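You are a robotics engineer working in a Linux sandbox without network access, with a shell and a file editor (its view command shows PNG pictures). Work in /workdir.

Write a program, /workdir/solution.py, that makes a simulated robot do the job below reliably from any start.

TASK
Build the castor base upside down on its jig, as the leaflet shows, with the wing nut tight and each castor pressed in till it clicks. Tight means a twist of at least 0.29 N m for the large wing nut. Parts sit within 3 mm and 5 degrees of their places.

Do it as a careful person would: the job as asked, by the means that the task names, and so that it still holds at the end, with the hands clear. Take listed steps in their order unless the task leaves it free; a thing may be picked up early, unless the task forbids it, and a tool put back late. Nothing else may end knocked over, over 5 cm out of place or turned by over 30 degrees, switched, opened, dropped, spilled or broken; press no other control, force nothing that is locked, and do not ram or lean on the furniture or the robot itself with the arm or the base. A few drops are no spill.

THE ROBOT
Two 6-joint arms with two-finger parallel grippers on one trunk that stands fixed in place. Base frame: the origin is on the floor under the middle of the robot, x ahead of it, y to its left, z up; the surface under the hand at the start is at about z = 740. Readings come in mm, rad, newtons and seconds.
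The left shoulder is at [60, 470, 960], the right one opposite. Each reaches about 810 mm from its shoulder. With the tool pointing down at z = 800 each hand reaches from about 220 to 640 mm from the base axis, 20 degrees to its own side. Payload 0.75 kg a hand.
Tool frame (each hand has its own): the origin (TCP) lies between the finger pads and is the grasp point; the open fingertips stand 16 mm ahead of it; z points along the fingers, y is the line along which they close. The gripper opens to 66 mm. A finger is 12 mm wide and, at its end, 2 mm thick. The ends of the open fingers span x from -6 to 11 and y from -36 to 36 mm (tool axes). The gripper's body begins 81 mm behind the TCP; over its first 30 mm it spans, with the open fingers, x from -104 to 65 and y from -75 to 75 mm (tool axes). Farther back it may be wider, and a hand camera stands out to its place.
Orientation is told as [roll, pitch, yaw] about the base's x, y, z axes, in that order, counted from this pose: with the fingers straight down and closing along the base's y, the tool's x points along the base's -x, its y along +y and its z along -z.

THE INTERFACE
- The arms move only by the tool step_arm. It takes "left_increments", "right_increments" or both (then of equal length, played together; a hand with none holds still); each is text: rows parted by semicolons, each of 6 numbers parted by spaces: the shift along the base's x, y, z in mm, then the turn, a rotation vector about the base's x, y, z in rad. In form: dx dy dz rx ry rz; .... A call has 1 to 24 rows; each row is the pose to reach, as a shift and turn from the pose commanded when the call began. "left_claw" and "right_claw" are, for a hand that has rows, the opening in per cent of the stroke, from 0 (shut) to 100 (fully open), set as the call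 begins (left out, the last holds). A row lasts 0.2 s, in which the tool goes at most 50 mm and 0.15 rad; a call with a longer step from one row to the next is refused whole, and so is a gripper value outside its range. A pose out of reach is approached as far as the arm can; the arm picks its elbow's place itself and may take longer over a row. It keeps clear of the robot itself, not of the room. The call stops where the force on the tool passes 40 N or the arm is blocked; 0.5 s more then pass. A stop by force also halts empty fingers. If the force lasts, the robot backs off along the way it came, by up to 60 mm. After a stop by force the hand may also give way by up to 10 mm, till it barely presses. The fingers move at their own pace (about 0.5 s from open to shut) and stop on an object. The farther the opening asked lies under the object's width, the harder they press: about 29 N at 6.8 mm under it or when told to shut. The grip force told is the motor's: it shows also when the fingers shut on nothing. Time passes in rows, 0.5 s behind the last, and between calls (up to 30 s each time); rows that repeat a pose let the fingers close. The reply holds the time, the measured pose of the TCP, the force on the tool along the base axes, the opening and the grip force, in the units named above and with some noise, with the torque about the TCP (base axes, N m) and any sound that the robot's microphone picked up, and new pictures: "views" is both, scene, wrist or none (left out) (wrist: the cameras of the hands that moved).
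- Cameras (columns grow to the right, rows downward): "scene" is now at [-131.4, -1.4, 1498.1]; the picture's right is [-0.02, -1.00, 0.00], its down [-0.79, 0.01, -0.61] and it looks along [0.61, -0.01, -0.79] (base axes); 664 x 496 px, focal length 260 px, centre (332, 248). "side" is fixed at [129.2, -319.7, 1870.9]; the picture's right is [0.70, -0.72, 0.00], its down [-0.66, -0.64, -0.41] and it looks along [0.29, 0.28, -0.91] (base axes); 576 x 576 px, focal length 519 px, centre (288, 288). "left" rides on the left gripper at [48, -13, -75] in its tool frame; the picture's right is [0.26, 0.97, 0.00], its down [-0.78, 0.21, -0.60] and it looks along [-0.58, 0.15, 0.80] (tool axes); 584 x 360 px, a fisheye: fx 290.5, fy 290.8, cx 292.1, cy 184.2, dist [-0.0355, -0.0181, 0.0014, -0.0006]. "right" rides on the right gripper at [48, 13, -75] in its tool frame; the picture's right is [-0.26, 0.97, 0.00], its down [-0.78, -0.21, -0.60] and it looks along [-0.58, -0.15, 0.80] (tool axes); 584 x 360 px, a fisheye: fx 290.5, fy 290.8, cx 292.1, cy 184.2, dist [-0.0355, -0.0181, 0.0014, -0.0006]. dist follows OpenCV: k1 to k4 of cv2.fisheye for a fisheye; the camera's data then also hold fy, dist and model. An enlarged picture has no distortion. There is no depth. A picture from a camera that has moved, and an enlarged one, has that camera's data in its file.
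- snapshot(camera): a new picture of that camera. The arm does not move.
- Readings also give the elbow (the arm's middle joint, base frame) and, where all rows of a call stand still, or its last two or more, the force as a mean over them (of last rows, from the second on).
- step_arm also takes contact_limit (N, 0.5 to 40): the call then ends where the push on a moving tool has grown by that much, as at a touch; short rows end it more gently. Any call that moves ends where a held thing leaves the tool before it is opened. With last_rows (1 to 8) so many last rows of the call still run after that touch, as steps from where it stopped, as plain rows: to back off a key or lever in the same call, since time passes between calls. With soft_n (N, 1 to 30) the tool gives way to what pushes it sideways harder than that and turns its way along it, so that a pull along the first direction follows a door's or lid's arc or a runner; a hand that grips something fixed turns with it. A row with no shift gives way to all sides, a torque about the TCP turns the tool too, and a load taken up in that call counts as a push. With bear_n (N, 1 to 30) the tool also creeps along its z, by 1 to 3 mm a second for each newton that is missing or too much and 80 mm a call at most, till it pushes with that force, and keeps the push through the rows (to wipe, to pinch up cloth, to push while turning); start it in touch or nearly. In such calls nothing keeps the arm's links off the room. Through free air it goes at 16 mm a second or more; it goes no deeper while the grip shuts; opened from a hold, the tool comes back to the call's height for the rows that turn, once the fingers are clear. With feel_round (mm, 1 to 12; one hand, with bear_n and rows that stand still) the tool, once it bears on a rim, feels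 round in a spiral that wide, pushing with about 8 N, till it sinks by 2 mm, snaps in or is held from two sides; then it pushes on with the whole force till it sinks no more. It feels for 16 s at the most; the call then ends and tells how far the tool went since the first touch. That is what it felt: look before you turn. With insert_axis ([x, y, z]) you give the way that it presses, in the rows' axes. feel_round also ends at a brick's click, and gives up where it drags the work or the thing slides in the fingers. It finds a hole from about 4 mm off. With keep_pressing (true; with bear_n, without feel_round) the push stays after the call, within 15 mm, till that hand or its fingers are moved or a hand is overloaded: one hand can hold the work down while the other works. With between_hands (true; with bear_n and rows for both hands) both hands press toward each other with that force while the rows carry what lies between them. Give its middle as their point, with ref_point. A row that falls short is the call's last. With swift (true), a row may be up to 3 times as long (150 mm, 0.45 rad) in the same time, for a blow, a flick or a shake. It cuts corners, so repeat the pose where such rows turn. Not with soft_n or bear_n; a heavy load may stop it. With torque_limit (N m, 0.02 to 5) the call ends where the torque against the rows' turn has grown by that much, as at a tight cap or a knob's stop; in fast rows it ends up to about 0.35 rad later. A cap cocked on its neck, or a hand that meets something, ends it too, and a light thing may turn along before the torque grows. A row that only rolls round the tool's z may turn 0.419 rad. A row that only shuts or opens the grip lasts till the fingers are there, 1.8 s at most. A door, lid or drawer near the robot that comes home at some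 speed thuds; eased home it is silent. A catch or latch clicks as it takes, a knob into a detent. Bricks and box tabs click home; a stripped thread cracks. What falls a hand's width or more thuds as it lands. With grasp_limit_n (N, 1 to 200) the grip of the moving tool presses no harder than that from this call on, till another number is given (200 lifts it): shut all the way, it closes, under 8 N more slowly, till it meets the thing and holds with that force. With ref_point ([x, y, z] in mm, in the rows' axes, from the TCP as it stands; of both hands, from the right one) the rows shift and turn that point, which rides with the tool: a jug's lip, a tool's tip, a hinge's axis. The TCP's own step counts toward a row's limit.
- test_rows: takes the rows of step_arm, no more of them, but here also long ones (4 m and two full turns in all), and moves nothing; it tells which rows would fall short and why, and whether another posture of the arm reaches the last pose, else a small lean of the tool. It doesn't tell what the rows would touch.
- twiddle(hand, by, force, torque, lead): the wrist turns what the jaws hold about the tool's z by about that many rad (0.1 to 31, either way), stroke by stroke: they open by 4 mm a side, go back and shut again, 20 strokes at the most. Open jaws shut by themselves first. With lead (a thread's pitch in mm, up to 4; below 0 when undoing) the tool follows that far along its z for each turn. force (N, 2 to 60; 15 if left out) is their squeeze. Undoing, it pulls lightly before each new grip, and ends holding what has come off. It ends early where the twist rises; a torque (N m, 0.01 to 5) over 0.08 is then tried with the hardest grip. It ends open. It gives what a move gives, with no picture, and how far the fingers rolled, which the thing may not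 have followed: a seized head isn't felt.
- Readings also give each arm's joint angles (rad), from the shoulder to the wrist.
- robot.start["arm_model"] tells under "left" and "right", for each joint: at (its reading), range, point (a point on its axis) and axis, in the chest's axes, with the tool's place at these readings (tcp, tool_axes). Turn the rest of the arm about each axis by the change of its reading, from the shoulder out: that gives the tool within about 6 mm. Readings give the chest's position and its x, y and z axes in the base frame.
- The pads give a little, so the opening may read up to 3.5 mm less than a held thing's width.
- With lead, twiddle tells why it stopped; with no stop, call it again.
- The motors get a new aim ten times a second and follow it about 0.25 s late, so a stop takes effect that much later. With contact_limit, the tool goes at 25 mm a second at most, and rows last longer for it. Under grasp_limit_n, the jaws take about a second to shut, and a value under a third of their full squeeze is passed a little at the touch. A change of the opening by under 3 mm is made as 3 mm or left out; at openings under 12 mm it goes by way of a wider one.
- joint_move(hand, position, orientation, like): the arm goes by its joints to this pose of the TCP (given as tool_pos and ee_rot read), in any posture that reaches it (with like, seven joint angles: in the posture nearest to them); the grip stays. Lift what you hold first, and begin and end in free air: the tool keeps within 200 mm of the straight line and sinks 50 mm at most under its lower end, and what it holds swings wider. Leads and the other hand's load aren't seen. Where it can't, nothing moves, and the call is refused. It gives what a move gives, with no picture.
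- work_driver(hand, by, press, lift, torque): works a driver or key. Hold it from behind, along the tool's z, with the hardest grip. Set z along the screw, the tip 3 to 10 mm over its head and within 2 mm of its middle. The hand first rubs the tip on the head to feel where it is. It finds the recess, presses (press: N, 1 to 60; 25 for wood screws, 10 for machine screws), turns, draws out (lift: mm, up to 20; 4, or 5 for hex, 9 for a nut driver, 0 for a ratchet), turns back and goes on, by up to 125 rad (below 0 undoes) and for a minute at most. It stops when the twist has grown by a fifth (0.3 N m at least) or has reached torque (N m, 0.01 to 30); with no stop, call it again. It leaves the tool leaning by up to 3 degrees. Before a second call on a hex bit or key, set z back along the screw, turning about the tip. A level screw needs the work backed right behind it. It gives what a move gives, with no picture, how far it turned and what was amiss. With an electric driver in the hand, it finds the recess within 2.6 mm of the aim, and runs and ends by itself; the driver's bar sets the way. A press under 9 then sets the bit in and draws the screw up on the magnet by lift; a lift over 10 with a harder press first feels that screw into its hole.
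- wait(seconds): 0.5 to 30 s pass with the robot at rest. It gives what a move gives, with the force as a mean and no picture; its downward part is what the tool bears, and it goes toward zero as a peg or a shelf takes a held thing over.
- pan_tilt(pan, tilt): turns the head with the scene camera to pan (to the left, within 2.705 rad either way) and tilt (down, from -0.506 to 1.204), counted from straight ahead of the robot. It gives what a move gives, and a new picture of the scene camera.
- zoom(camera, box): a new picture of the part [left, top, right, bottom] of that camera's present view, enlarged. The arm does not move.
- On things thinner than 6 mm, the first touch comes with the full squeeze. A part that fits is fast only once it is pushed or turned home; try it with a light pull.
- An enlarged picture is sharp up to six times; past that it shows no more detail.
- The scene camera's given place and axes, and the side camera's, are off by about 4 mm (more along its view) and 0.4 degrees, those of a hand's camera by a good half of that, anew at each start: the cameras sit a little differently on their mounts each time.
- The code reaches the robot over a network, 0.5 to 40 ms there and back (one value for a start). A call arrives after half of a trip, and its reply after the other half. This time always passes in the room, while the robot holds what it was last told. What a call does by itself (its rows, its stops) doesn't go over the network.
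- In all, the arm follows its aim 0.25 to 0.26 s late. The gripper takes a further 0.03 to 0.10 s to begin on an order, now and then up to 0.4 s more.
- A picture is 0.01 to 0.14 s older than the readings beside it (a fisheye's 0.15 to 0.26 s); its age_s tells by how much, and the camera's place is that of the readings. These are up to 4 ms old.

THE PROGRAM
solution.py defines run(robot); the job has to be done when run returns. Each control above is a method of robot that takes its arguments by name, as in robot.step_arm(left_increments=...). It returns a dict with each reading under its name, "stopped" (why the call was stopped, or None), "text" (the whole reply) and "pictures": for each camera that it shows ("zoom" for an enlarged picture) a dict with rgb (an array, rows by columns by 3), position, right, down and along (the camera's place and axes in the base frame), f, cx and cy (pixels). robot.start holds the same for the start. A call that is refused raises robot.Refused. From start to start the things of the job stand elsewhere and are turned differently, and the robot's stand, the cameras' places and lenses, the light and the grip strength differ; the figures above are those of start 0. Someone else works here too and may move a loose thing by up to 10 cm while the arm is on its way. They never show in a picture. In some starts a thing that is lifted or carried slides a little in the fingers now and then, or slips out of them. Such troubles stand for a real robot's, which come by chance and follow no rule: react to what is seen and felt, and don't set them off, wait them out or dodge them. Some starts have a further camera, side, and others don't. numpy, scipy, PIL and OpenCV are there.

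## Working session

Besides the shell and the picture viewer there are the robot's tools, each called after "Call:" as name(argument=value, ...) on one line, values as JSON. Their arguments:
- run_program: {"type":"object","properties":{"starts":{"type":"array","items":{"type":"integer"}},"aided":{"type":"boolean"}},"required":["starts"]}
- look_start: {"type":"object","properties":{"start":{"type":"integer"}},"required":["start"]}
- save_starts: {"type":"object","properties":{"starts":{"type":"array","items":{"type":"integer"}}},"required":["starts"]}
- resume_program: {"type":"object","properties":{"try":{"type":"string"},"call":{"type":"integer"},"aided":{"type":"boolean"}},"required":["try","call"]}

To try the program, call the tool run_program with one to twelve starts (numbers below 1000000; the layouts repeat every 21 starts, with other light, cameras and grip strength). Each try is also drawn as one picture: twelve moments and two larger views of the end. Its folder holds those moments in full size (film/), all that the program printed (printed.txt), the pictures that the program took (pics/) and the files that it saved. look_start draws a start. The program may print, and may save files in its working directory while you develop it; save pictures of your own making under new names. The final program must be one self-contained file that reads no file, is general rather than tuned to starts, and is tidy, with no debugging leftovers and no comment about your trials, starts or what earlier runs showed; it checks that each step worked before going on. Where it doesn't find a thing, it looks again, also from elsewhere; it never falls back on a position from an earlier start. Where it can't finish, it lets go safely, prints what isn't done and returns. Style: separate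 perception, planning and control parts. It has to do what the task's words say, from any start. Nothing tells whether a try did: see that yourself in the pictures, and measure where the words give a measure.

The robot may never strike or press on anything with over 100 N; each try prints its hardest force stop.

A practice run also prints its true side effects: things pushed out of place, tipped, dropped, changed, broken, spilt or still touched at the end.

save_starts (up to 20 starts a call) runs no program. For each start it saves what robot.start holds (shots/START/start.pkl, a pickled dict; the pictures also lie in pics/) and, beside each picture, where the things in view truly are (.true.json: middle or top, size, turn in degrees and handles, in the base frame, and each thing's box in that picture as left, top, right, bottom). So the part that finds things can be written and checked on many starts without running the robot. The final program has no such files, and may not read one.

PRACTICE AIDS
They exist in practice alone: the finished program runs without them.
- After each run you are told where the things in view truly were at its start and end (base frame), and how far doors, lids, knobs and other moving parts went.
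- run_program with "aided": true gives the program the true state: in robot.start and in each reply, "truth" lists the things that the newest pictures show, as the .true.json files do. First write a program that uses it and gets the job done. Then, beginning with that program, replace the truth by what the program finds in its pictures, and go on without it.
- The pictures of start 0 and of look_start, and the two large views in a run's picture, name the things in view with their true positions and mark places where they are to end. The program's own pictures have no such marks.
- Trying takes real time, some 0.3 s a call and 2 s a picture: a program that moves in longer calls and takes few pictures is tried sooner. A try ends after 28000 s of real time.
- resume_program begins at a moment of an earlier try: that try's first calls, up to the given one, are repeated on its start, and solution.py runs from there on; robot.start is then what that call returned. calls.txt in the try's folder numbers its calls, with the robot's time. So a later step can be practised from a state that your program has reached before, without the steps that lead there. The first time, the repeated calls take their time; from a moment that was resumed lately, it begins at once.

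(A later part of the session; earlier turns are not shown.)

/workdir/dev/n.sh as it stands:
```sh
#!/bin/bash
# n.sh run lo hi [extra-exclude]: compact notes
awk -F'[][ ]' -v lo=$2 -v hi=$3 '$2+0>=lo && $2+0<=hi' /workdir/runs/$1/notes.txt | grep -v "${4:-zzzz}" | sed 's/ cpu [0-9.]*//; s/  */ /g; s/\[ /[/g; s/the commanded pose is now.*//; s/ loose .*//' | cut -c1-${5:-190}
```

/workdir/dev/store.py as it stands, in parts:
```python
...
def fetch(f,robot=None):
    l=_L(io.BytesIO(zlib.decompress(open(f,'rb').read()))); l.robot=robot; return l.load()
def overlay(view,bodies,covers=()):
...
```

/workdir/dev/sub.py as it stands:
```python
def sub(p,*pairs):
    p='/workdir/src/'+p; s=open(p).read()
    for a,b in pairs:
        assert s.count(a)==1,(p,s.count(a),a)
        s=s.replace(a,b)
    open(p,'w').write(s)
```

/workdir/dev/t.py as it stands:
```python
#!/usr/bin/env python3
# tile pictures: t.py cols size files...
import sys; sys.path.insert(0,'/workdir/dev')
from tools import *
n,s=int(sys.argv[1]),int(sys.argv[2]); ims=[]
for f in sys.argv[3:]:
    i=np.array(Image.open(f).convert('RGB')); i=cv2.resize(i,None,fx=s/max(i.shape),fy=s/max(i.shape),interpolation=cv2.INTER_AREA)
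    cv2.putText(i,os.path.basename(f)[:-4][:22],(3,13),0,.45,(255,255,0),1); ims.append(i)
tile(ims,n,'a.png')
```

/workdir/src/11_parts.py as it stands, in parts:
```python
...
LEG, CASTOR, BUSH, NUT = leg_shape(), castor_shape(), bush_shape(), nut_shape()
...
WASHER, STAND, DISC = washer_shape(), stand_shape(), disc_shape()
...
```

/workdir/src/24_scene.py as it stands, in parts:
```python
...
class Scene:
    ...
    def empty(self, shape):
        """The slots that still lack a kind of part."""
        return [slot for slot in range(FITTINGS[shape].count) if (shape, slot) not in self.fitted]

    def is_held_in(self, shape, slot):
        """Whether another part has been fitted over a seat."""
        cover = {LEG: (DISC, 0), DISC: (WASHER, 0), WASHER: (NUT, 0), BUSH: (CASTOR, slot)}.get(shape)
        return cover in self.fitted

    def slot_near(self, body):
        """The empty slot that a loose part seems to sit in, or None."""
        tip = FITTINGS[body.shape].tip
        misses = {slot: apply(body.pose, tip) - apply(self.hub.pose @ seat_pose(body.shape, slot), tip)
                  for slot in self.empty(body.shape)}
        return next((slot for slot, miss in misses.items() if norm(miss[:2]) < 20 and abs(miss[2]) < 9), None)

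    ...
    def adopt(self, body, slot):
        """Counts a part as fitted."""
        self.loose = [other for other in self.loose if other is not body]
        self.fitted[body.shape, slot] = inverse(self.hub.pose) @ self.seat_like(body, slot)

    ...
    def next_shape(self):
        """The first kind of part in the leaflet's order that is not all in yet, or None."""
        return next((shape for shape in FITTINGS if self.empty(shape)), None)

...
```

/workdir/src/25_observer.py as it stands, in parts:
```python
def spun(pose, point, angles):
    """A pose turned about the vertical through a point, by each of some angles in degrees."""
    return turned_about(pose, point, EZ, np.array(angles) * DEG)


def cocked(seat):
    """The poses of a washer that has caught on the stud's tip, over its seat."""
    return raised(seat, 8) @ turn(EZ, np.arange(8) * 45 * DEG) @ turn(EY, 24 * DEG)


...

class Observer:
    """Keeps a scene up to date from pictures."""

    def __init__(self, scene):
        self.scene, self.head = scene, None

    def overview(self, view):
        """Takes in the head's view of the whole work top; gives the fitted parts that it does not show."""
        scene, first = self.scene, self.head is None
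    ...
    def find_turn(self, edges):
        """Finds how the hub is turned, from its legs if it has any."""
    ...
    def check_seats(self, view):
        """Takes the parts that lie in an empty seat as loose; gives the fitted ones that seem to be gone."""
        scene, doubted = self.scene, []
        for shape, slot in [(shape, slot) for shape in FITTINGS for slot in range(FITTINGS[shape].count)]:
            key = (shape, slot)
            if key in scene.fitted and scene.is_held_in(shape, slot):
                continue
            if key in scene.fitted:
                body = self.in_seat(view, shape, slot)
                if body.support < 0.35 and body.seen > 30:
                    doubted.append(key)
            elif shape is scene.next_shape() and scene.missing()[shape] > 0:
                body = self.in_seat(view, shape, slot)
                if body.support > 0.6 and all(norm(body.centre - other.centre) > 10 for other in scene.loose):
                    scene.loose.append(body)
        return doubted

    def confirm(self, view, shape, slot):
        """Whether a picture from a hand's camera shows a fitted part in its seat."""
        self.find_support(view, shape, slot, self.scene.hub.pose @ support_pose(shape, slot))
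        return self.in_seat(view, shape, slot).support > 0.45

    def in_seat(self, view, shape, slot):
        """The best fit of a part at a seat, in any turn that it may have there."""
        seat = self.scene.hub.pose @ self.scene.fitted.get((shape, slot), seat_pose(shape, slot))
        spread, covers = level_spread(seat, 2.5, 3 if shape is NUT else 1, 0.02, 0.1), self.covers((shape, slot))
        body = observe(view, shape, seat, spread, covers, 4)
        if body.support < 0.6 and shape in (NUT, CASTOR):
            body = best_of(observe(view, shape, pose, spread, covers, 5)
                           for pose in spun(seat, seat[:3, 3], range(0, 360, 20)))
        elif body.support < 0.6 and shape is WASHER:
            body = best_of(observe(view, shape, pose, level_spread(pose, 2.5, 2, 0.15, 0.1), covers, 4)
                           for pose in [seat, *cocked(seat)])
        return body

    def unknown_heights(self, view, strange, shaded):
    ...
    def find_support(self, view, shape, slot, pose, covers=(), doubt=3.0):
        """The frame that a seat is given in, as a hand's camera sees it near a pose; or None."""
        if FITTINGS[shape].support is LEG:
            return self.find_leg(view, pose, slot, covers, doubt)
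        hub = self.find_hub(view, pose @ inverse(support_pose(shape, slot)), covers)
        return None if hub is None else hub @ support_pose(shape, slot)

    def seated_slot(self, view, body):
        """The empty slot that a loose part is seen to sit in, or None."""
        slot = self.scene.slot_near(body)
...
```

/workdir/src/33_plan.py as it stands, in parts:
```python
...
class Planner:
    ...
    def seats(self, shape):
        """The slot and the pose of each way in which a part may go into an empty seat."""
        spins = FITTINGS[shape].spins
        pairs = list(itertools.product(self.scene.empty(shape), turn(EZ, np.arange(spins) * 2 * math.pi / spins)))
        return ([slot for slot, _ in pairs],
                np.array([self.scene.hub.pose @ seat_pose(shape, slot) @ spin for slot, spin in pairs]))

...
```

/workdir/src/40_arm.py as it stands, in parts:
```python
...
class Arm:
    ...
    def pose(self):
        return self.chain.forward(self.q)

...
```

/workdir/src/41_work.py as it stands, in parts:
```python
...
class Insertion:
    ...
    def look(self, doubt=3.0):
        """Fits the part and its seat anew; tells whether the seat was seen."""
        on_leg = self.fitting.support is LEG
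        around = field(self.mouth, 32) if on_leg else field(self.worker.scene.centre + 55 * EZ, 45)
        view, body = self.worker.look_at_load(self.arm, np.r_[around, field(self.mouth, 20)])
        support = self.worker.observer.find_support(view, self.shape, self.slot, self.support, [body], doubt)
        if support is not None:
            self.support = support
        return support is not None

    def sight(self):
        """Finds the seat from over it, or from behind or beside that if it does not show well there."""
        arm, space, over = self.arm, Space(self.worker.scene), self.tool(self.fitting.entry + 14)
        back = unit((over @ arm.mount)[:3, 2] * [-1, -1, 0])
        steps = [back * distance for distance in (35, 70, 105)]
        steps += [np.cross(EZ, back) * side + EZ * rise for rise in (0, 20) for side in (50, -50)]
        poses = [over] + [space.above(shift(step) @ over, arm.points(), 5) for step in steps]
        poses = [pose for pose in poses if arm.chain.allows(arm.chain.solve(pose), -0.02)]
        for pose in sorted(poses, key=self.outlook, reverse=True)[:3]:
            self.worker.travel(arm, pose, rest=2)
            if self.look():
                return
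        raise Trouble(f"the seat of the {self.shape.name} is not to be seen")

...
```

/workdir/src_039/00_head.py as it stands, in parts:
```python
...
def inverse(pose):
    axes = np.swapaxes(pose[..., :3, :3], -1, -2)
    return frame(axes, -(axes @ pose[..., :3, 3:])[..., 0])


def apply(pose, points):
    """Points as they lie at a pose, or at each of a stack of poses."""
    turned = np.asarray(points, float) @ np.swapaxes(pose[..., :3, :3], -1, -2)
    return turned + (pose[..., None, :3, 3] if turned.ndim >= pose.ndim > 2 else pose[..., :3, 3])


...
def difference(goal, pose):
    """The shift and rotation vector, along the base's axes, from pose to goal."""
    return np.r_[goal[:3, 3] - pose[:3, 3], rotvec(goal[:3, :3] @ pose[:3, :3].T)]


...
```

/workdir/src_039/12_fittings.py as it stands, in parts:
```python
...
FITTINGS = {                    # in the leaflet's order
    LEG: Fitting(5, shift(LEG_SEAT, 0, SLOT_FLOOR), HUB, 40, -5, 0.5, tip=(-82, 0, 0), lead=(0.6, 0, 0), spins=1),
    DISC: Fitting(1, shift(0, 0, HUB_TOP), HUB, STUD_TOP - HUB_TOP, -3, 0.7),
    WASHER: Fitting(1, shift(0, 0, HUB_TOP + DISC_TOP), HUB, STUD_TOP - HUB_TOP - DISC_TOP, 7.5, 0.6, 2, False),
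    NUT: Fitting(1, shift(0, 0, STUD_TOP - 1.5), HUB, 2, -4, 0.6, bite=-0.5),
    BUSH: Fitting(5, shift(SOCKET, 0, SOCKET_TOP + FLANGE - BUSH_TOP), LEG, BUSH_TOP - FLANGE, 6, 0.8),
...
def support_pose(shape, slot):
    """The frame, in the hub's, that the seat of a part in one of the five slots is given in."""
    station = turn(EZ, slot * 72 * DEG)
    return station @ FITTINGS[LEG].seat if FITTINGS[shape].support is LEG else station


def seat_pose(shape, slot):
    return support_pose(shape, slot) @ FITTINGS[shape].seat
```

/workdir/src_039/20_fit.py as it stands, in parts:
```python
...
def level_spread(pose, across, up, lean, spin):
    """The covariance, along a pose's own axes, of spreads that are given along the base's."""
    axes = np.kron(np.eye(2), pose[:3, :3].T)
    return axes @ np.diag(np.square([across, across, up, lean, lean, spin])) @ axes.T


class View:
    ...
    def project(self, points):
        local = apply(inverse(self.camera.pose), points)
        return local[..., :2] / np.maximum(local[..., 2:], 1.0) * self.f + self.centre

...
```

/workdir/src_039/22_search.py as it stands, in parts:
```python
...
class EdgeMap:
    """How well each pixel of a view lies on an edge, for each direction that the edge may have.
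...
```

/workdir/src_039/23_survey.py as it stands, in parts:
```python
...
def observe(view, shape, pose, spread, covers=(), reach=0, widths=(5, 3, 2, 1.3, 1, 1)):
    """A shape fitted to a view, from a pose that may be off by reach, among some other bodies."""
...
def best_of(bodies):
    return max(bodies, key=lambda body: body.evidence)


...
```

```bash
cd /workdir && cat > /tmp/cz.py <<'E'
import sys,glob,re; sys.path.insert(0,'/workdir/dev')
from lib import *
class R: pass
for d in sorted(glob.glob('/workdir/runs/03[5-9]_*')):
    out=[]
    for f in sorted(glob.glob(d+'/o/*_find_released.pkl')):
        try: o,view,a=fetch(f,R())
        except Exception as e: continue
        body=a[0]
        if body.shape is not CASTOR or o.scene.slot_near(body) is None: continue
        slot=o.scene.slot_near(body); o.scene.adopt(body,slot)
        o.find_support(view,CASTOR,slot,o.scene.hub.pose@support_pose(CASTOR,slot))
        out.append('%.2f'%o.in_seat(view,CASTOR,slot).support)
    for f in sorted(glob.glob(d+'/o/*_overview.pkl')):
        try: o,view,a=fetch(f,R())
        except Exception as e: continue
        if len(o.scene.empty(BUSH))==0 and 0<len(o.scene.empty(CASTOR))<5:
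            view.camera=o.head; o.find_turn(EdgeMap(view))
            out.append('\n   '+f[-17:-13]+str({s:'%.2f/%d'%((b:=o.in_seat(view,BUSH,s)).support,b.seen) for s in o.scene.empty(CASTOR)}))
    print(d[14:],*out)
E
OMP_NUM_THREADS=1 python3 /tmp/cz.py; cat dev/all.sh
```

```text
035_start24 0.74 0.74 0.72 0.71 0.71
035_start34 0.73 0.73 0.72 0.80 0.75
035_start39 0.74 0.72 0.72 0.70 0.75
035_start47
036_start42 0.71 0.73 0.72 0.72 0.73
036_start43
036_start49
036_start68 0.72 0.70 0.71 0.74 0.74
037_start43
038_start52 0.76 0.75 0.71 0.74 0.74 
   1049{1: '0.71/145', 2: '0.75/145'}
038_start53 0.75 0.74 0.72 0.72 
   1073{0: '0.71/146', 1: '0.72/145', 2: '0.73/145'} 
   1278{1: '0.72/145'} 
   1380{1: '0.72/145'}
038_start64 0.78 0.75 0.74 0.74 0.75
038_start70 0.71 0.69 0.76 0.74 0.73
039_start20 0.76 0.74 0.74 0.73 0.74 
   1019{0: '0.69/57', 1: '0.72/146'} 
   1055{0: '0.35/145', 1: '0.72/146'} 
   1101{0: '0.42/125', 1: '0.72/145'}
039_start73 0.75 0.72 0.71 0.76 0.71 
   0975{0: '0.72/145', 1: '0.72/145'}
039_start74
039_start85 0.78 0.74 0.73 0.71 0.74 
   0980{0: '0.65/64', 1: '0.72/146'} 
   1021{0: '0.32/128', 1: '0.72/146'} 
   1069{0: '0.76/117', 1: '0.71/145'}
#!/bin/bash
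cd /workdir/dev; export OMP_NUM_THREADS=1
A=(${@:-$(seq 0 19)}); h=$(( (${#A[@]}+1)/2 ))
(python3 mock.py ${A[@]:0:$h} > /tmp/a.txt 2>&1 &  python3 mock.py ${A[@]:$h} > /tmp/b.txt 2>&1; wait); cat /tmp/a.txt /tmp/b.txt | sed 's/np.float64//g; s/np.float32//g' | cut -c1-250
```

```bash
cd /workdir && grep -h confirm runs/03*/notes.txt | sed 's/  */ /g' | cut -c1-150; cat > /tmp/cz.py <<'E'
import sys,glob,re,collections; sys.path.insert(0,'/workdir/dev')
from lib import *
class R: pass
S=collections.defaultdict(list)
for d in sorted(glob.glob('/workdir/runs/03[5-9]_*')):
    for f in sorted(glob.glob(d+'/o/*_overview.pkl')):
        try: o,view,a=fetch(f,R())
        except Exception as e: continue
        if o.head is None: continue
        view.camera=o.head; o.find_turn(EdgeMap(view))
        for (sh,s) in o.scene.fitted:
            if not o.scene.is_held_in(sh,s):
                b=o.in_seat(view,sh,s); S[sh.name].append((round(b.support,2),b.seen,d[14:]+f[-18:-13]))
for k,v in S.items(): print(k,len(v),np.median([x[0] for x in v]),sorted(v)[:6])
E
OMP_NUM_THREADS=1 python3 /tmp/cz.py | sed 's/np.float..//g'
```

```text
[1053 1124s] confirm leg s0.77 n597 d[-1.7 -5. 0.9 -0.2 0.2 3.1] True cpu 0.2
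leg 72 0.8 [(0.75, 477, '036_start68/0262'), (0.76, 440, '036_start42/0202'), (0.76, 454, '036_start49/0264'), (0.76, 485, '036_start49/0395'), (0.76, 485, '036_start49/0485'), (0.76, 485, '036_start49/0503')]
clamp disc 18 0.66 [(0.65, 338, '036_start43/0568'), (0.65, 338, '036_start43/0580'), (0.65, 338, '037_start43/0482'), (0.66, 338, '036_start43/0482'), (0.66, 338, '036_start43/0496'), (0.66, 338, '036_start43/0508')]
wing nut 50 0.705 [(0.66, 214, '035_start34/0656'), (0.66, 221, '035_start39/0542'), (0.67, 215, '036_start68/1408'), (0.68, 207, '038_start52/0824'), (0.68, 210, '038_start70/0705'), (0.68, 214, '035_start24/0662')]
bush 85 0.72 [(0.31, 125, '036_start68/1049'), (0.32, 128, '039_start85/1021'), (0.35, 145, '039_start20/1055'), (0.36, 135, '038_start70/0834'), (0.36, 135, '038_start70/0874'), (0.4, 145, '039_start85/0787')]
castor 104 0.645 [(0.47, 312, '038_start70/1095'), (0.47, 330, '039_start20/1019'), (0.53, 339, '036_start42/0970'), (0.54, 312, '039_start85/1164'), (0.54, 349, '035_start39/0922'), (0.56, 340, '038_start64/1182')]
```

```bash
cd /workdir && cat > /tmp/cz.py <<'E'
import sys,glob,re,collections; sys.path.insert(0,'/workdir/dev')
from lib import *
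class R: pass
ims=[]
for d,n in (('036_start68',1049),('038_start70',834),('039_start85',787),('039_start85',1021),('039_start20',1055),('039_start20',1101)):
    o,view,a=fetch('/workdir/runs/%s/o/%04d_overview.pkl'%(d,n),R())
    view.camera=o.head; o.find_turn(EdgeMap(view))
    for (sh,s) in o.scene.fitted:
        if sh is BUSH and not o.scene.is_held_in(sh,s):
            b=o.in_seat(view,sh,s)
            if b.support<0.6:
                seat=o.scene.hub.pose@o.scene.fitted[sh,s]
                print(d,n,s,b.support,(difference(b.pose,seat)*U).round(1))
                p=view.project(apply(seat,[0,0,25])).astype(int)
                im=overlay(view,[b]); sc=im.shape[0]/view.rgb.shape[0]
                raw=cv2.resize(view.rgb[p[1]-60:p[1]+60,p[0]-60:p[0]+60],(300,300),interpolation=cv2.INTER_CUBIC)
                q=(p*sc).astype(int); r=int(60*sc)
                ims.append(np.vstack([raw,cv2.resize(im[q[1]-r:q[1]+r,q[0]-r:q[0]+r],(300,300))]))
cv2.imwrite('/workdir/viz/a.png',np.hstack(ims)[...,::-1])
E
OMP_NUM_THREADS=1 python3 /tmp/cz.py | sed 's/np.float..//g'
```

```text
038_start70 834 1 0.35951844041629466 [-0.3  2.3 -0.3 -1.2 -0.  -0. ]
039_start85 787 4 0.3984761672226543 [ 2.4 -1.1  0.3 -1.3 -0.4 -0. ]
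039_start85 1021 0 0.324846352427981 [-2.4 -0.5 -0.4  0.5  0.  -0. ]
039_start20 1055 0 0.3547174202085378 [ 0.7  1.5  0.2  0.4 -1.8 -0. ]
039_start20 1101 0 0.41795375119992045 [-1.7  3.9 -0.5  0.2 -0.1  0. ]
```

View /workdir/viz/a.png

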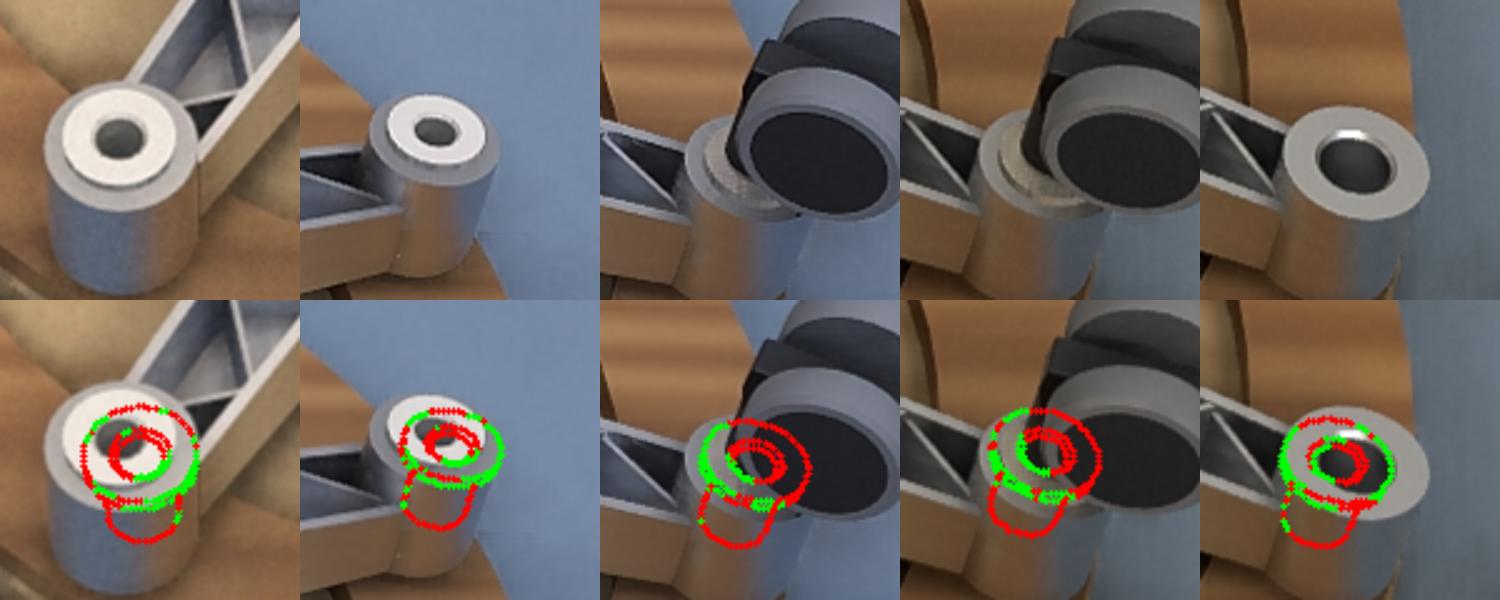

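```bash
cd /workdir && cat > /tmp/e2.py <<'E'
import sys; sys.path.insert(0,'/workdir/dev')
from sub import sub
sub('25_observer.py',
('''        body = observe(view, shape, seat, spread, covers, 4)
        if body.support < 0.6 and shape in (NUT, CASTOR):
            body = best_of(observe(view, shape, pose, spread, covers, 5)
                           for pose in spun(seat, seat[:3, 3], range(0, 360, 20)))
        elif body.support < 0.6 and shape is WASHER:
            body = best_of(observe(view, shape, pose, level_spread(pose, 2.5, 2, 0.15, 0.1), covers, 4)
                           for pose in [seat, *cocked(seat)])
        return body
''','''        fits = [observe(view, shape, seat, spread, covers, reach) for reach in (0, 4)]
        if best_of(fits).support < 0.6 and shape in (NUT, CASTOR):
            fits += [observe(view, shape, pose, spread, covers, 5) for pose in spun(seat, seat[:3, 3], range(0, 360, 20))]
        elif best_of(fits).support < 0.6 and shape is WASHER:
            fits += [observe(view, shape, pose, level_spread(pose, 2.5, 2, 0.15, 0.1), covers, 4)
                     for pose in [seat, *cocked(seat)]]
        return best_of(fits)
'''),
('''body.support < 0.35 and body.seen > 30''','''body.support < 0.48 and body.seen > 30'''),
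('''self.in_seat(view, shape, slot).support > 0.45''','''self.in_seat(view, shape, slot).support > 0.5'''))
E
python3 /tmp/e2.py;  cat > /tmp/cz.py <<'E'
import sys,glob,re,collections; sys.path.insert(0,'/workdir/dev')
from lib import *
class R: pass
S=collections.defaultdict(list); E=collections.defaultdict(list)
for d in sorted(glob.glob('/workdir/runs/03[5-9]_*')):
    for f in sorted(glob.glob(d+'/o/*_overview.pkl')):
        try: o,view,a=fetch(f,R())
        except Exception as e: continue
        if o.head is None: continue
        view.camera=o.head; o.find_turn(EdgeMap(view))
        for (sh,s) in o.scene.fitted:
            if not o.scene.is_held_in(sh,s):
                b=o.in_seat(view,sh,s); S[sh.name].append((round(b.support,2),b.seen,d[14:]+f[-18:-13]))
        sh=o.scene.next_shape()
        for s in o.scene.empty(sh) if sh else ():
            b=o.in_seat(view,sh,s); E[sh.name].append((round(b.support,2),b.seen,d[14:]+f[-18:-13]))
for k,v in S.items(): print(k,len(v),np.median([x[0] for x in v]),sorted(v)[:6])
for k,v in E.items(): print('EMPTY',k,len(v),np.median([x[0] for x in v]),sorted(v)[-6:])
E
OMP_NUM_THREADS=1 python3 /tmp/cz.py | sed 's/np.float..//g'
```

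```text
leg 72 0.8 [(0.75, 477, '036_start68/0262'), (0.76, 440, '036_start42/0202'), (0.76, 454, '036_start49/0264'), (0.76, 485, '036_start49/0395'), (0.76, 485, '036_start49/0503'), (0.76, 485, '036_start49/0521')]
clamp disc 18 0.66 [(0.65, 338, '036_start43/0568'), (0.66, 338, '036_start43/0482'), (0.66, 338, '036_start43/0496'), (0.66, 338, '036_start43/0508'), (0.66, 338, '036_start43/0520'), (0.66, 338, '036_start43/0532')]
wing nut 50 0.705 [(0.66, 214, '035_start34/0656'), (0.66, 221, '035_start39/0542'), (0.67, 215, '036_start68/1408'), (0.68, 207, '038_start52/0824'), (0.68, 210, '038_start70/0705'), (0.68, 214, '035_start24/0662')]
bush 85 0.72 [(0.31, 125, '036_start68/1049'), (0.32, 128, '039_start85/1021'), (0.36, 135, '038_start70/0834'), (0.36, 135, '038_start70/0874'), (0.36, 145, '039_start20/1055'), (0.4, 145, '039_start85/0787')]
castor 104 0.645 [(0.47, 312, '038_start70/1095'), (0.47, 330, '039_start20/1019'), (0.53, 339, '036_start42/0970'), (0.54, 312, '039_start85/1164'), (0.54, 349, '035_start39/0922'), (0.57, 340, '038_start64/1182')]
EMPTY leg 43 0.12 [(0.19, 483, '039_start85/0129'), (0.21, 511, '038_start53/0272'), (0.21, 514, '038_start53/0272'), (0.22, 484, '038_start64/0263'), (0.23, 462, '036_start68/0139'), (0.23, 521, '035_start24/0192')]
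EMPTY washer 18 0.685 [(0.69, 109, '036_start43/0520'), (0.69, 109, '036_start43/0556'), (0.69, 109, '036_start43/0592'), (0.69, 109, '037_start43/0482'), (0.7, 109, '036_start43/0580'), (0.76, 89, '037_start43/0569')]
EMPTY bush 61 0.46 [(0.52, 133, '039_start20/0651'), (0.53, 125, '035_start39/0542'), (0.53, 127, '038_start70/0705'), (0.53, 129, '039_start85/0626'), (0.54, 125, '038_start52/0657'), (0.54, 129, '035_start24/0662')]
EMPTY castor 81 0.26 [(0.35, 345, '039_start20/0821'), (0.36, 341, '036_start68/1049'), (0.6, 273, '039_start85/0980'), (0.6, 278, '039_start20/1019'), (0.61, 342, '039_start85/1021'), (0.64, 341, '039_start20/1055')]
EMPTY clamp disc 9 0.16 [(0.16, 302, '036_start49/0521'), (0.16, 303, '036_start49/0539'), (0.16, 304, '036_start49/0413'), (0.17, 299, '036_start49/0485'), (0.17, 300, '036_start49/0395'), (0.17, 302, '036_start49/0503')]
```

```bash
cd /workdir && cat > /tmp/e2.py <<'E'
import sys; sys.path.insert(0,'/workdir/dev')
from sub import sub
sub('25_observer.py',
('''        spread, covers = level_spread(seat, 2.5, 3 if shape is NUT else 1, 0.02, 0.1), self.covers((shape, slot))
        fits = [observe(view, shape, seat, spread, covers, reach) for reach in (0, 4)]
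''','''        if FITTINGS[shape].support is LEG:
            leg = self.scene.hub.pose @ seat_pose(LEG, slot)
            seen = observe(view, LEG, leg, level_spread(leg, 3, 1, 0.005, 0.03), self.covers((LEG, slot)), 5)
            seat = seen.pose @ inverse(leg) @ seat
        spread, covers = level_spread(seat, 2, 3 if shape is NUT else 1, 0.02, 0.1), self.covers((shape, slot))
        fits = [observe(view, shape, seat, spread, covers, reach) for reach in (0, 4)]
'''))
E
python3 /tmp/e2.py; OMP_NUM_THREADS=1 python3 /tmp/cz.py | sed 's/np.float..//g' | grep "bush\|castor"
```

```text
bush 85 0.71 [(0.32, 145, '039_start85/1021'), (0.36, 145, '039_start20/1055'), (0.45, 145, '039_start20/1101'), (0.65, 68, '039_start85/0980'), (0.67, 156, '036_start68/1049'), (0.7, 145, '035_start34/0862')]
castor 104 0.65 [(0.54, 313, '039_start85/1164'), (0.54, 349, '035_start39/0922'), (0.56, 306, '036_start42/0970'), (0.56, 340, '038_start64/1182'), (0.56, 342, '036_start68/1302'), (0.57, 396, '038_start64/1182')]
EMPTY bush 61 0.47 [(0.52, 131, '035_start39/0542'), (0.52, 134, '038_start52/0657'), (0.52, 137, '039_start20/0651'), (0.52, 145, '036_start42/0555'), (0.53, 131, '039_start85/0626'), (0.54, 133, '035_start24/0662')]
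EMPTY castor 81 0.26 [(0.35, 342, '039_start20/0821'), (0.37, 340, '036_start68/1049'), (0.6, 317, '039_start85/0980'), (0.61, 311, '039_start20/1019'), (0.63, 342, '039_start20/1055'), (0.64, 342, '039_start85/1021')]
```

```bash
cd /workdir && cat > /tmp/cy.py <<'E'
import sys,glob,re,collections; sys.path.insert(0,'/workdir/dev')
from lib import *
class R: pass
S=collections.defaultdict(list); E=collections.defaultdict(list)
for d in sorted(glob.glob('/workdir/runs/03[89]_*')):
    for f in sorted(glob.glob(d+'/o/*_find_released.pkl')):
        o,view,a=fetch(f,R()); body=a[0]; slot=o.scene.slot_near(body)
        if slot is None or body.shape is not o.scene.next_shape(): continue
        o.scene.adopt(body,slot); o.find_support(view,body.shape,slot,o.scene.hub.pose@support_pose(body.shape,slot))
        S[body.shape.name].append(round(o.in_seat(view,body.shape,slot).support,2))
    last=-99
    for f in sorted(glob.glob(d+'/o/*_find_support.pkl')):
        n=int(f[-21:-17]); first=n-last>12; last=n
        if not first: continue
        o,view,a=fetch(f,R()); sh,slot=a[:2]
        if sh is LEG: continue
        view.covers=view.covers+[(b.shape,b.pose,False) for b in a[3]]
        o.find_support(view,*a); b=o.in_seat(view,sh,slot); E[sh.name].append(round(b.support,2))
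for k,v in S.items(): print(k,len(v),sorted(v)[:8])
for k,v in E.items(): print('EMPTY',k,len(v),sorted(v)[-8:])
E
OMP_NUM_THREADS=1 python3 /tmp/cy.py | sed 's/np.float..//g'
```

```text
leg 41 [0.58, 0.77, 0.78, 0.78, 0.78, 0.78, 0.79, 0.79]
clamp disc 7 [0.69, 0.7, 0.7, 0.7, 0.74, 0.75, 0.75]
washer 7 [0.72, 0.74, 0.75, 0.75, 0.76, 0.77, 0.82]
wing nut 7 [0.68, 0.69, 0.69, 0.71, 0.73, 0.76, 0.76]
bush 35 [0.66, 0.66, 0.67, 0.68, 0.68, 0.69, 0.69, 0.69]
castor 34 [0.71, 0.71, 0.71, 0.71, 0.71, 0.71, 0.72, 0.73]
EMPTY clamp disc 7 [0.12, 0.2, 0.26, 0.26, 0.3, 0.35, 0.5]
EMPTY washer 7 [0.26, 0.49, 0.49, 0.51, 0.54, 0.56, 0.57]
EMPTY wing nut 7 [0.25, 0.27, 0.29, 0.37, 0.42, 0.7, 0.77]
EMPTY bush 35 [0.38, 0.38, 0.38, 0.4, 0.41, 0.42, 0.46, 0.76]
EMPTY castor 41 [0.43, 0.52, 0.55, 0.66, 0.68, 0.76, 0.78, 0.79]
```

```bash
cd /workdir && cat > /tmp/e2.py <<'E'
import sys; sys.path.insert(0,'/workdir/dev')
from sub import sub
sub('25_observer.py',
('''body.support < 0.48 and body.seen > 30''','''not shows_in_seat(body) and body.seen > 30'''),
('''if body.support > 0.6 and all(''','''if shows_in_seat(body) and all('''),
('''return self.in_seat(view, shape, slot).support > 0.5''','''return shows_in_seat(self.in_seat(view, shape, slot))'''),
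('''class Observer:''','''def shows_in_seat(body):
    """Whether a fit at a seat is good enough. The small round parts look much like their bare seats."""
    return body.support > (0.6 if body.shape in (WASHER, NUT, BUSH) else 0.5)


class Observer:'''))
E
python3 /tmp/e2.py; sed -i 's/lead=(0.6, 0, 0)/lead=(0.8, 0, 0)/' src/12_fittings.py; grep -n "presses\|origin\|let_go\|\.best(" dev/mock.py; dev/all.sh 0 1 3 7 10 11
```

```text
0 er.confirm(self.picture_of(arm, castor), CASTOR, slot):
           ~~~~~~~~~~~~~~~~~~~~~^^^^^^^^^^^^^^^^^^^^^^^^^^^^^^^^^^^^^^^^^^^^
  File "/workdir/src/25_observer.py", line 144, in confirm
    return shows_in_seat(self.in_seat(view, shape, slot))
                         ~~~~~~~~~~~~^^^^^^^^^^^^^^^^^^^
  File "/workdir/src/25_observer.py", line 151, in in_seat
    seen = observe(view, LEG, leg, level_spread(leg, 3, 1, 0.005, 0.03), self.covers((LEG, slot)), 5)
  File "/workdir/src/23_survey.py", line 86, in observe
    body, others = Body(pose, spread, shape), view.covers
                                              ^^^^^^^^^^^
AttributeError: 'NoneType' object has no attribute 'covers'

1 er.confirm(self.picture_of(arm, castor), CASTOR, slot):
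           ~~~~~~~~~~~~~~~~~~~~~^^^^^^^^^^^^^^^^^^^^^^^^^^^^^^^^^^^^^^^^^^^^
  File "/workdir/src/25_observer.py", line 144, in confirm
    return shows_in_seat(self.in_seat(view, shape, slot))
                         ~~~~~~~~~~~~^^^^^^^^^^^^^^^^^^^
  File "/workdir/src/25_observer.py", line 151, in in_seat
    seen = observe(view, LEG, leg, level_spread(leg, 3, 1, 0.005, 0.03), self.covers((LEG, slot)), 5)
  File "/workdir/src/23_survey.py", line 86, in observe
    body, others = Body(pose, spread, shape), view.covers
                                              ^^^^^^^^^^^
AttributeError: 'NoneType' object has no attribute 'covers'

3 er.confirm(self.picture_of(arm, castor), CASTOR, slot):
           ~~~~~~~~~~~~~~~~~~~~~^^^^^^^^^^^^^^^^^^^^^^^^^^^^^^^^^^^^^^^^^^^^
  File "/workdir/src/25_observer.py", line 144, in confirm
    return shows_in_seat(self.in_seat(view, shape, slot))
                         ~~~~~~~~~~~~^^^^^^^^^^^^^^^^^^^
  File "/workdir/src/25_observer.py", line 151, in in_seat
    seen = observe(view, LEG, leg, level_spread(leg, 3, 1, 0.005, 0.03), self.covers((LEG, slot)), 5)
  File "/workdir/src/23_survey.py", line 86, in observe
    body, others = Body(pose, spread, shape), view.covers
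                                              ^^^^^^^^^^^
AttributeError: 'NoneType' object has no attribute 'covers'

7 er.confirm(self.picture_of(arm, castor), CASTOR, slot):
           ~~~~~~~~~~~~~~~~~~~~~^^^^^^^^^^^^^^^^^^^^^^^^^^^^^^^^^^^^^^^^^^^^
  File "/workdir/src/25_observer.py", line 144, in confirm
    return shows_in_seat(self.in_seat(view, shape, slot))
                         ~~~~~~~~~~~~^^^^^^^^^^^^^^^^^^^
  File "/workdir/src/25_observer.py", line 151, in in_seat
    seen = observe(view, LEG, leg, level_spread(leg, 3, 1, 0.005, 0.03), self.covers((LEG, slot)), 5)
  File "/workdir/src/23_survey.py", line 86, in observe
    body, others = Body(pose, spread, shape), view.covers
                                              ^^^^^^^^^^^
AttributeError: 'NoneType' object has no attribute 'covers'

10 er.confirm(self.picture_of(arm, castor), CASTOR, slot):
           ~~~~~~~~~~~~~~~~~~~~~^^^^^^^^^^^^^^^^^^^^^^^^^^^^^^^^^^^^^^^^^^^^
  File "/workdir/src/25_observer.py", line 144, in confirm
    return shows_in_seat(self.in_seat(view, shape, slot))
                         ~~~~~~~~~~~~^^^^^^^^^^^^^^^^^^^
  File "/workdir/src/25_observer.py", line 151, in in_seat
    seen = observe(view, LEG, leg, level_spread(leg, 3, 1, 0.005, 0.03), self.covers((LEG, slot)), 5)
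  File "/workdir/src/23_survey.py", line 86, in observe
    body, others = Body(pose, spread, shape), view.covers
                                              ^^^^^^^^^^^
AttributeError: 'NoneType' object has no attribute 'covers'

11 er.confirm(self.picture_of(arm, castor), CASTOR, slot):
           ~~~~~~~~~~~~~~~~~~~~~^^^^^^^^^^^^^^^^^^^^^^^^^^^^^^^^^^^^^^^^^^^^
  File "/workdir/src/25_observer.py", line 144, in confirm
    return shows_in_seat(self.in_seat(view, shape, slot))
                         ~~~~~~~~~~~~^^^^^^^^^^^^^^^^^^^
  File "/workdir/src/25_observer.py", line 151, in in_seat
    seen = observe(view, LEG, leg, level_spread(leg, 3, 1, 0.005, 0.03), self.covers((LEG, slot)), 5)
  File "/workdir/src/23_survey.py", line 86, in observe
    body, others = Body(pose, spread, shape), view.covers
                                              ^^^^^^^^^^^
AttributeError: 'NoneType' object has no attribute 'covers'
```

```bash
cd /workdir && grep -n "Observer\.\|def .*(o," dev/mock.py | cut -c1-220
```

```text
46:    def overview(o,v):
50:    Observer.overview=overview; Observer.refine=lambda o,v,b:True; Observer.find_released=lambda o,v,b:True; Observer.find_load=lambda o,v,t,l:None
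51:    Observer.find_hub=lambda o,v,p,c=():p; Observer.find_leg=lambda o,v,p,s,c=(),d=0:p
53:    def find_nut(o,v): H[0]-=.75; return H[0]
54:    Observer.find_nut=find_nut
```

```bash
cd /workdir && sed -i 's/Observer.refine=lambda o,v,b:True;/Observer.refine=lambda o,v,b:True; Observer.confirm=lambda *a:True;/' dev/mock.py && grep -c "find_load" runs/03[5-9]*/notes.txt | tr '\n' ' '; grep -n "find_load.*LOST" runs/03[5-9]*/notes.txt | sed 's/  */ /g' | cut -c1-120; dev/all.sh 0 1 3 7 10 11
```

```text
runs/035_start24/notes.txt:83 runs/035_start34/notes.txt:83 runs/035_start39/notes.txt:68 runs/035_start47/notes.txt:13 runs/036_start42/notes.txt:76 runs/036_start43/notes.txt:46 runs/036_start49/notes.txt:31 runs/036_start68/notes.txt:74 runs/037_start43/notes.txt:3 runs/038_start52/notes.txt:108 runs/038_start53/notes.txt:97 runs/038_start64/notes.txt:120 runs/038_start70/notes.txt:91 runs/039_start20/notes.txt:87 runs/039_start73/notes.txt:83 runs/039_start74/notes.txt:43 runs/039_start85/notes.txt:87 runs/036_start68/notes.txt:176:[328 359s] find_load leg LOST s0.00 n0 d[0. 0. 0. 0. 0. 0.] cpu 0.3
runs/038_start52/notes.txt:600:[1002 1144s] find_load castor LOST s0.00 n0 d[0. 0. 0. 0. 0. 0.] cpu 0.3
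runs/038_start52/notes.txt:620:[1029 1173s] find_load castor LOST s0.00 n0 d[0. 0. 0. 0. 0. 0.] cpu 0.3
runs/038_start53/notes.txt:589:[1040 1210s] find_load castor LOST s0.00 n0 d[0. 0. 0. 0. 0. 0.] cpu 0.3
runs/039_start20/notes.txt:198:[398 461s] find_load leg LOST s0.00 n0 d[0. 0. 0. 0. 0. 0.] cpu 0.2
0 ok t 864 cpu 30 calls 545 pics 125 stage 5 turns 8 tuck 0 {'bush': 1.05, 'leg': 0.95, 'cast': 0.99, 'clam': 1.16, 'wash': 0.83, 'wing': 1.14}
1 ok t 863 cpu 33 calls 556 pics 129 stage 7 turns 6 tuck 0 {'bush': 0.93, 'leg': 0.76, 'cast': 1.06, 'clam': 1.2, 'wash': 0.94, 'wing': 1.17}
3 ok t 915 cpu 28 calls 569 pics 128 stage 6 turns 8 tuck 2 {'cast': 1.59, 'leg': 0.93, 'clam': 1.16, 'wash': 0.82, 'wing': 1.05, 'bush': 0.73}
7 ok t 823 cpu 24 calls 513 pics 120 stage 4 turns 6 tuck 0 {'bush': 0.97, 'leg': 0.91, 'cast': 1.54, 'clam': 1.29, 'wash': 0.94, 'wing': 1.17}
10 ok t 853 cpu 25 calls 527 pics 123 stage 5 turns 6 tuck 0 {'bush': 0.64, 'leg': 0.93, 'clam': 1.24, 'wash': 1.0, 'wing': 1.06, 'cast': 1.04}
11 ok t 985 cpu 38 calls 618 pics 138 stage 10 turns 6 tuck 1 {'bush': 0.87, 'leg': 0.94, 'cast': 1.01, 'clam': 1.51, 'wash': 1.12, 'wing': 1.02}
```

```bash
cd /workdir && for x in "036_start68 322 336" "038_start53 1034 1048" "039_start20 392 406"; do echo == $x; dev/n.sh $x sync 170; done; python3 dev/t.py 3 500 runs/036_start68/s/0328.jpg runs/038_start53/s/1040.jpg runs/039_start20/s/0398.jpg
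```

```text
== 036_start68 322 336
[322 348s] grasp 94 tilt 31 q [0.02 1.08 0.84 0.5 0.95 2.03] miss [-0.7 0.2 0.5 0.5 0. -0.1] width 33.0 of 33.9 F [7.2 -1.1 0.3]
[323 350s] lift [-0.8 -2.2 33.1 -0.8 0.4 0.1] res 1.08
[328 359s] find_load leg LOST s0.00 n0 d[0. 0. 0. 0. 0. 0.] 
[331 363s] release [474. 368. 740.] off [1. 1.5 1.5 0.4 -0. -0.2] tilt 31 q [0.56 0.87 1.28 -0.34 1.46 -0.51] F [1.3 -0.7 11.1]
[335 367s] find_released leg LOST s0.00 n0 d[0. 0. 0. 0. 0. 0.] leg s0.77 n339 d[-17.5 4.4 1.9 0.4 -0.3 14.4] 
[335 367s] MOVE left leg [456.3 372.2 761.9] cost 0.2 
== 038_start53 1034 1048
[1034 1200s] grasp 410 tilt 30 q [1.07 0.77 1.48 -0.45 1.19 -0.47] miss [0.2 0.7 0.4 0.4 0.3 -0.1] width 38.4 of 40.0 F [-1.7 1.6 0. ]
[1035 1202s] lift [0.8 -0.3 33. 0.2 -0.1 -0.1] res 4.58
[1040 1210s] find_load castor LOST s0.00 n0 d[0. 0. 0. 0. 0. 0.] 
[1043 1214s] release [398.4 336.8 761.2] off [-0.6 0.3 0.8 0.6 0.2 -0.2] tilt 61 q [0.63 1.01 1.22 -0.55 1.8 2.71] F [0.6 -0.8 10.7]
[1047 1217s] find_released castor s0.50 n354 d[0.5 -1.1 1.2 0.5 0.2 1.5] 
[1047 1217s] MOVE left castor [418.4 341.4 762.4] cost 0.8 
== 039_start20 392 406
[392 451s] grasp 94 tilt 29 q [0.15 1.06 0.88 0.37 0.85 2.36] miss [0.1 1.4 0.1 -0.3 -0.8 0.6] width 33.2 of 33.9 F [-2.7 0.5 -0.2]
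[393 453s] lift [1.1 -1.5 35.2 -0.3 -0.3 -0.4] res 1.06
[398 461s] find_load leg LOST s0.00 n0 d[0. 0. 0. 0. 0. 0.] 
[401 464s] release [418. 340. 740.] off [-1.1 0.9 0.2 0.1 0.4 -0.3] tilt 30 q [0.47 0.95 1.11 -0.05 1.65 -0.05] F [-8.3 5. 10. ]
[405 468s] find_released leg LOST s0.00 n0 d[0. 0. 0. 0. 0. 0.] leg s0.80 n319 d[-16.6 -7.3 1.9 2. -1.3 14.1] 
[405 468s] MOVE left leg [401. 332. 761.9] cost 3.2 
```

View /workdir/viz/a.png

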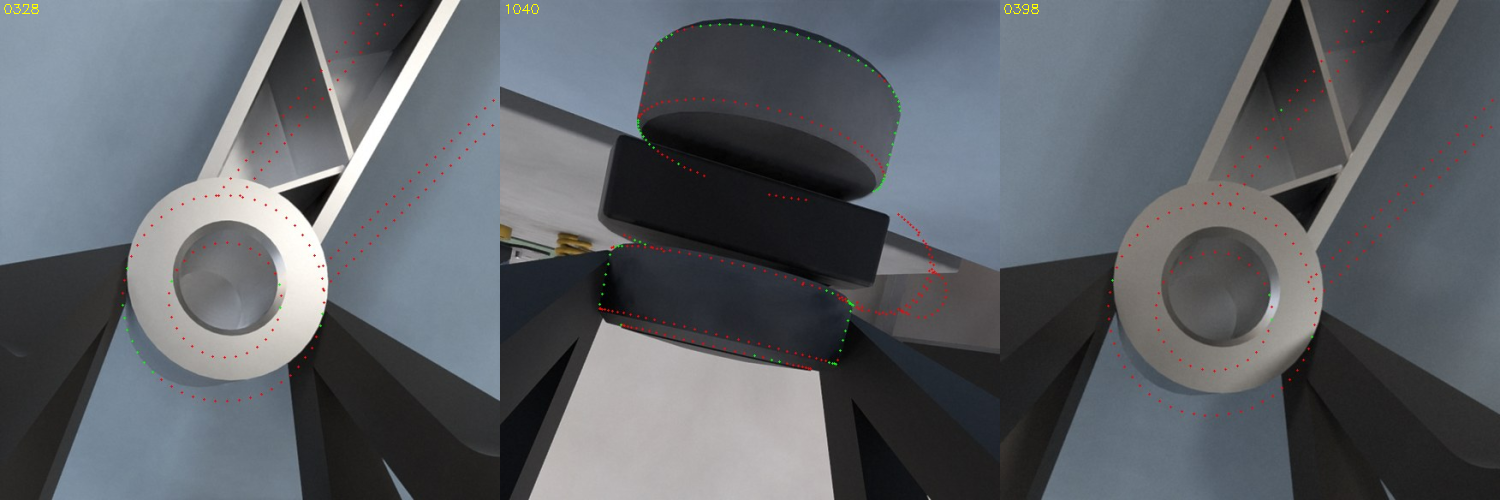

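```bash
cd /workdir && cat > /tmp/e2.py <<'E'
import sys; sys.path.insert(0,'/workdir/dev')
from sub import sub
sub('41_work.py',
('''        """Fits the part and its seat anew; tells whether the seat was seen."""''','''        """Fits the part and its seat anew; tells whether both were seen."""'''),
('''        return support is not None

    def sight(self):''','''        return support is not None and body.support > 0

    def sight(self):'''),
('''f"the seat of the {self.shape.name} is not to be seen"''','''f"the {self.shape.name} and its seat are not both to be seen"'''))
E
python3 /tmp/e2.py; grep -n "support" src/20_fit.py | head -5; sed -i 's/Observer.find_load=lambda o,v,t,l:None/Observer.find_load=lambda o,v,t,l:(lambda b:(setattr(b,"support",.7),b)[1])(Body(t@l.held,shape=l.shape))/' dev/mock.py; dev/all.sh 2 4; dev/mk.sh "Job.TROUBLES=10"
```

```text
15:        self.support, self.seen = 0.0, 0
21:        return self.seen * (self.support - 0.35)
194:        body.support = float(np.concatenate(parts).mean()) if parts else 0.0
2 ok t 863 cpu 30 calls 546 pics 125 stage 5 turns 8 tuck 0 {'bush': 1.04, 'leg': 1.0, 'cast': 1.18, 'clam': 1.18, 'wash': 1.12, 'wing': 0.92}
4 ok t 1018 cpu 49 calls 637 pics 140 stage 10 turns 8 tuck 0 {'bush': 0.99, 'leg': 1.01, 'cast': 1.12, 'clam': 1.11, 'wash': 0.83, 'wing': 1.07}
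built
```

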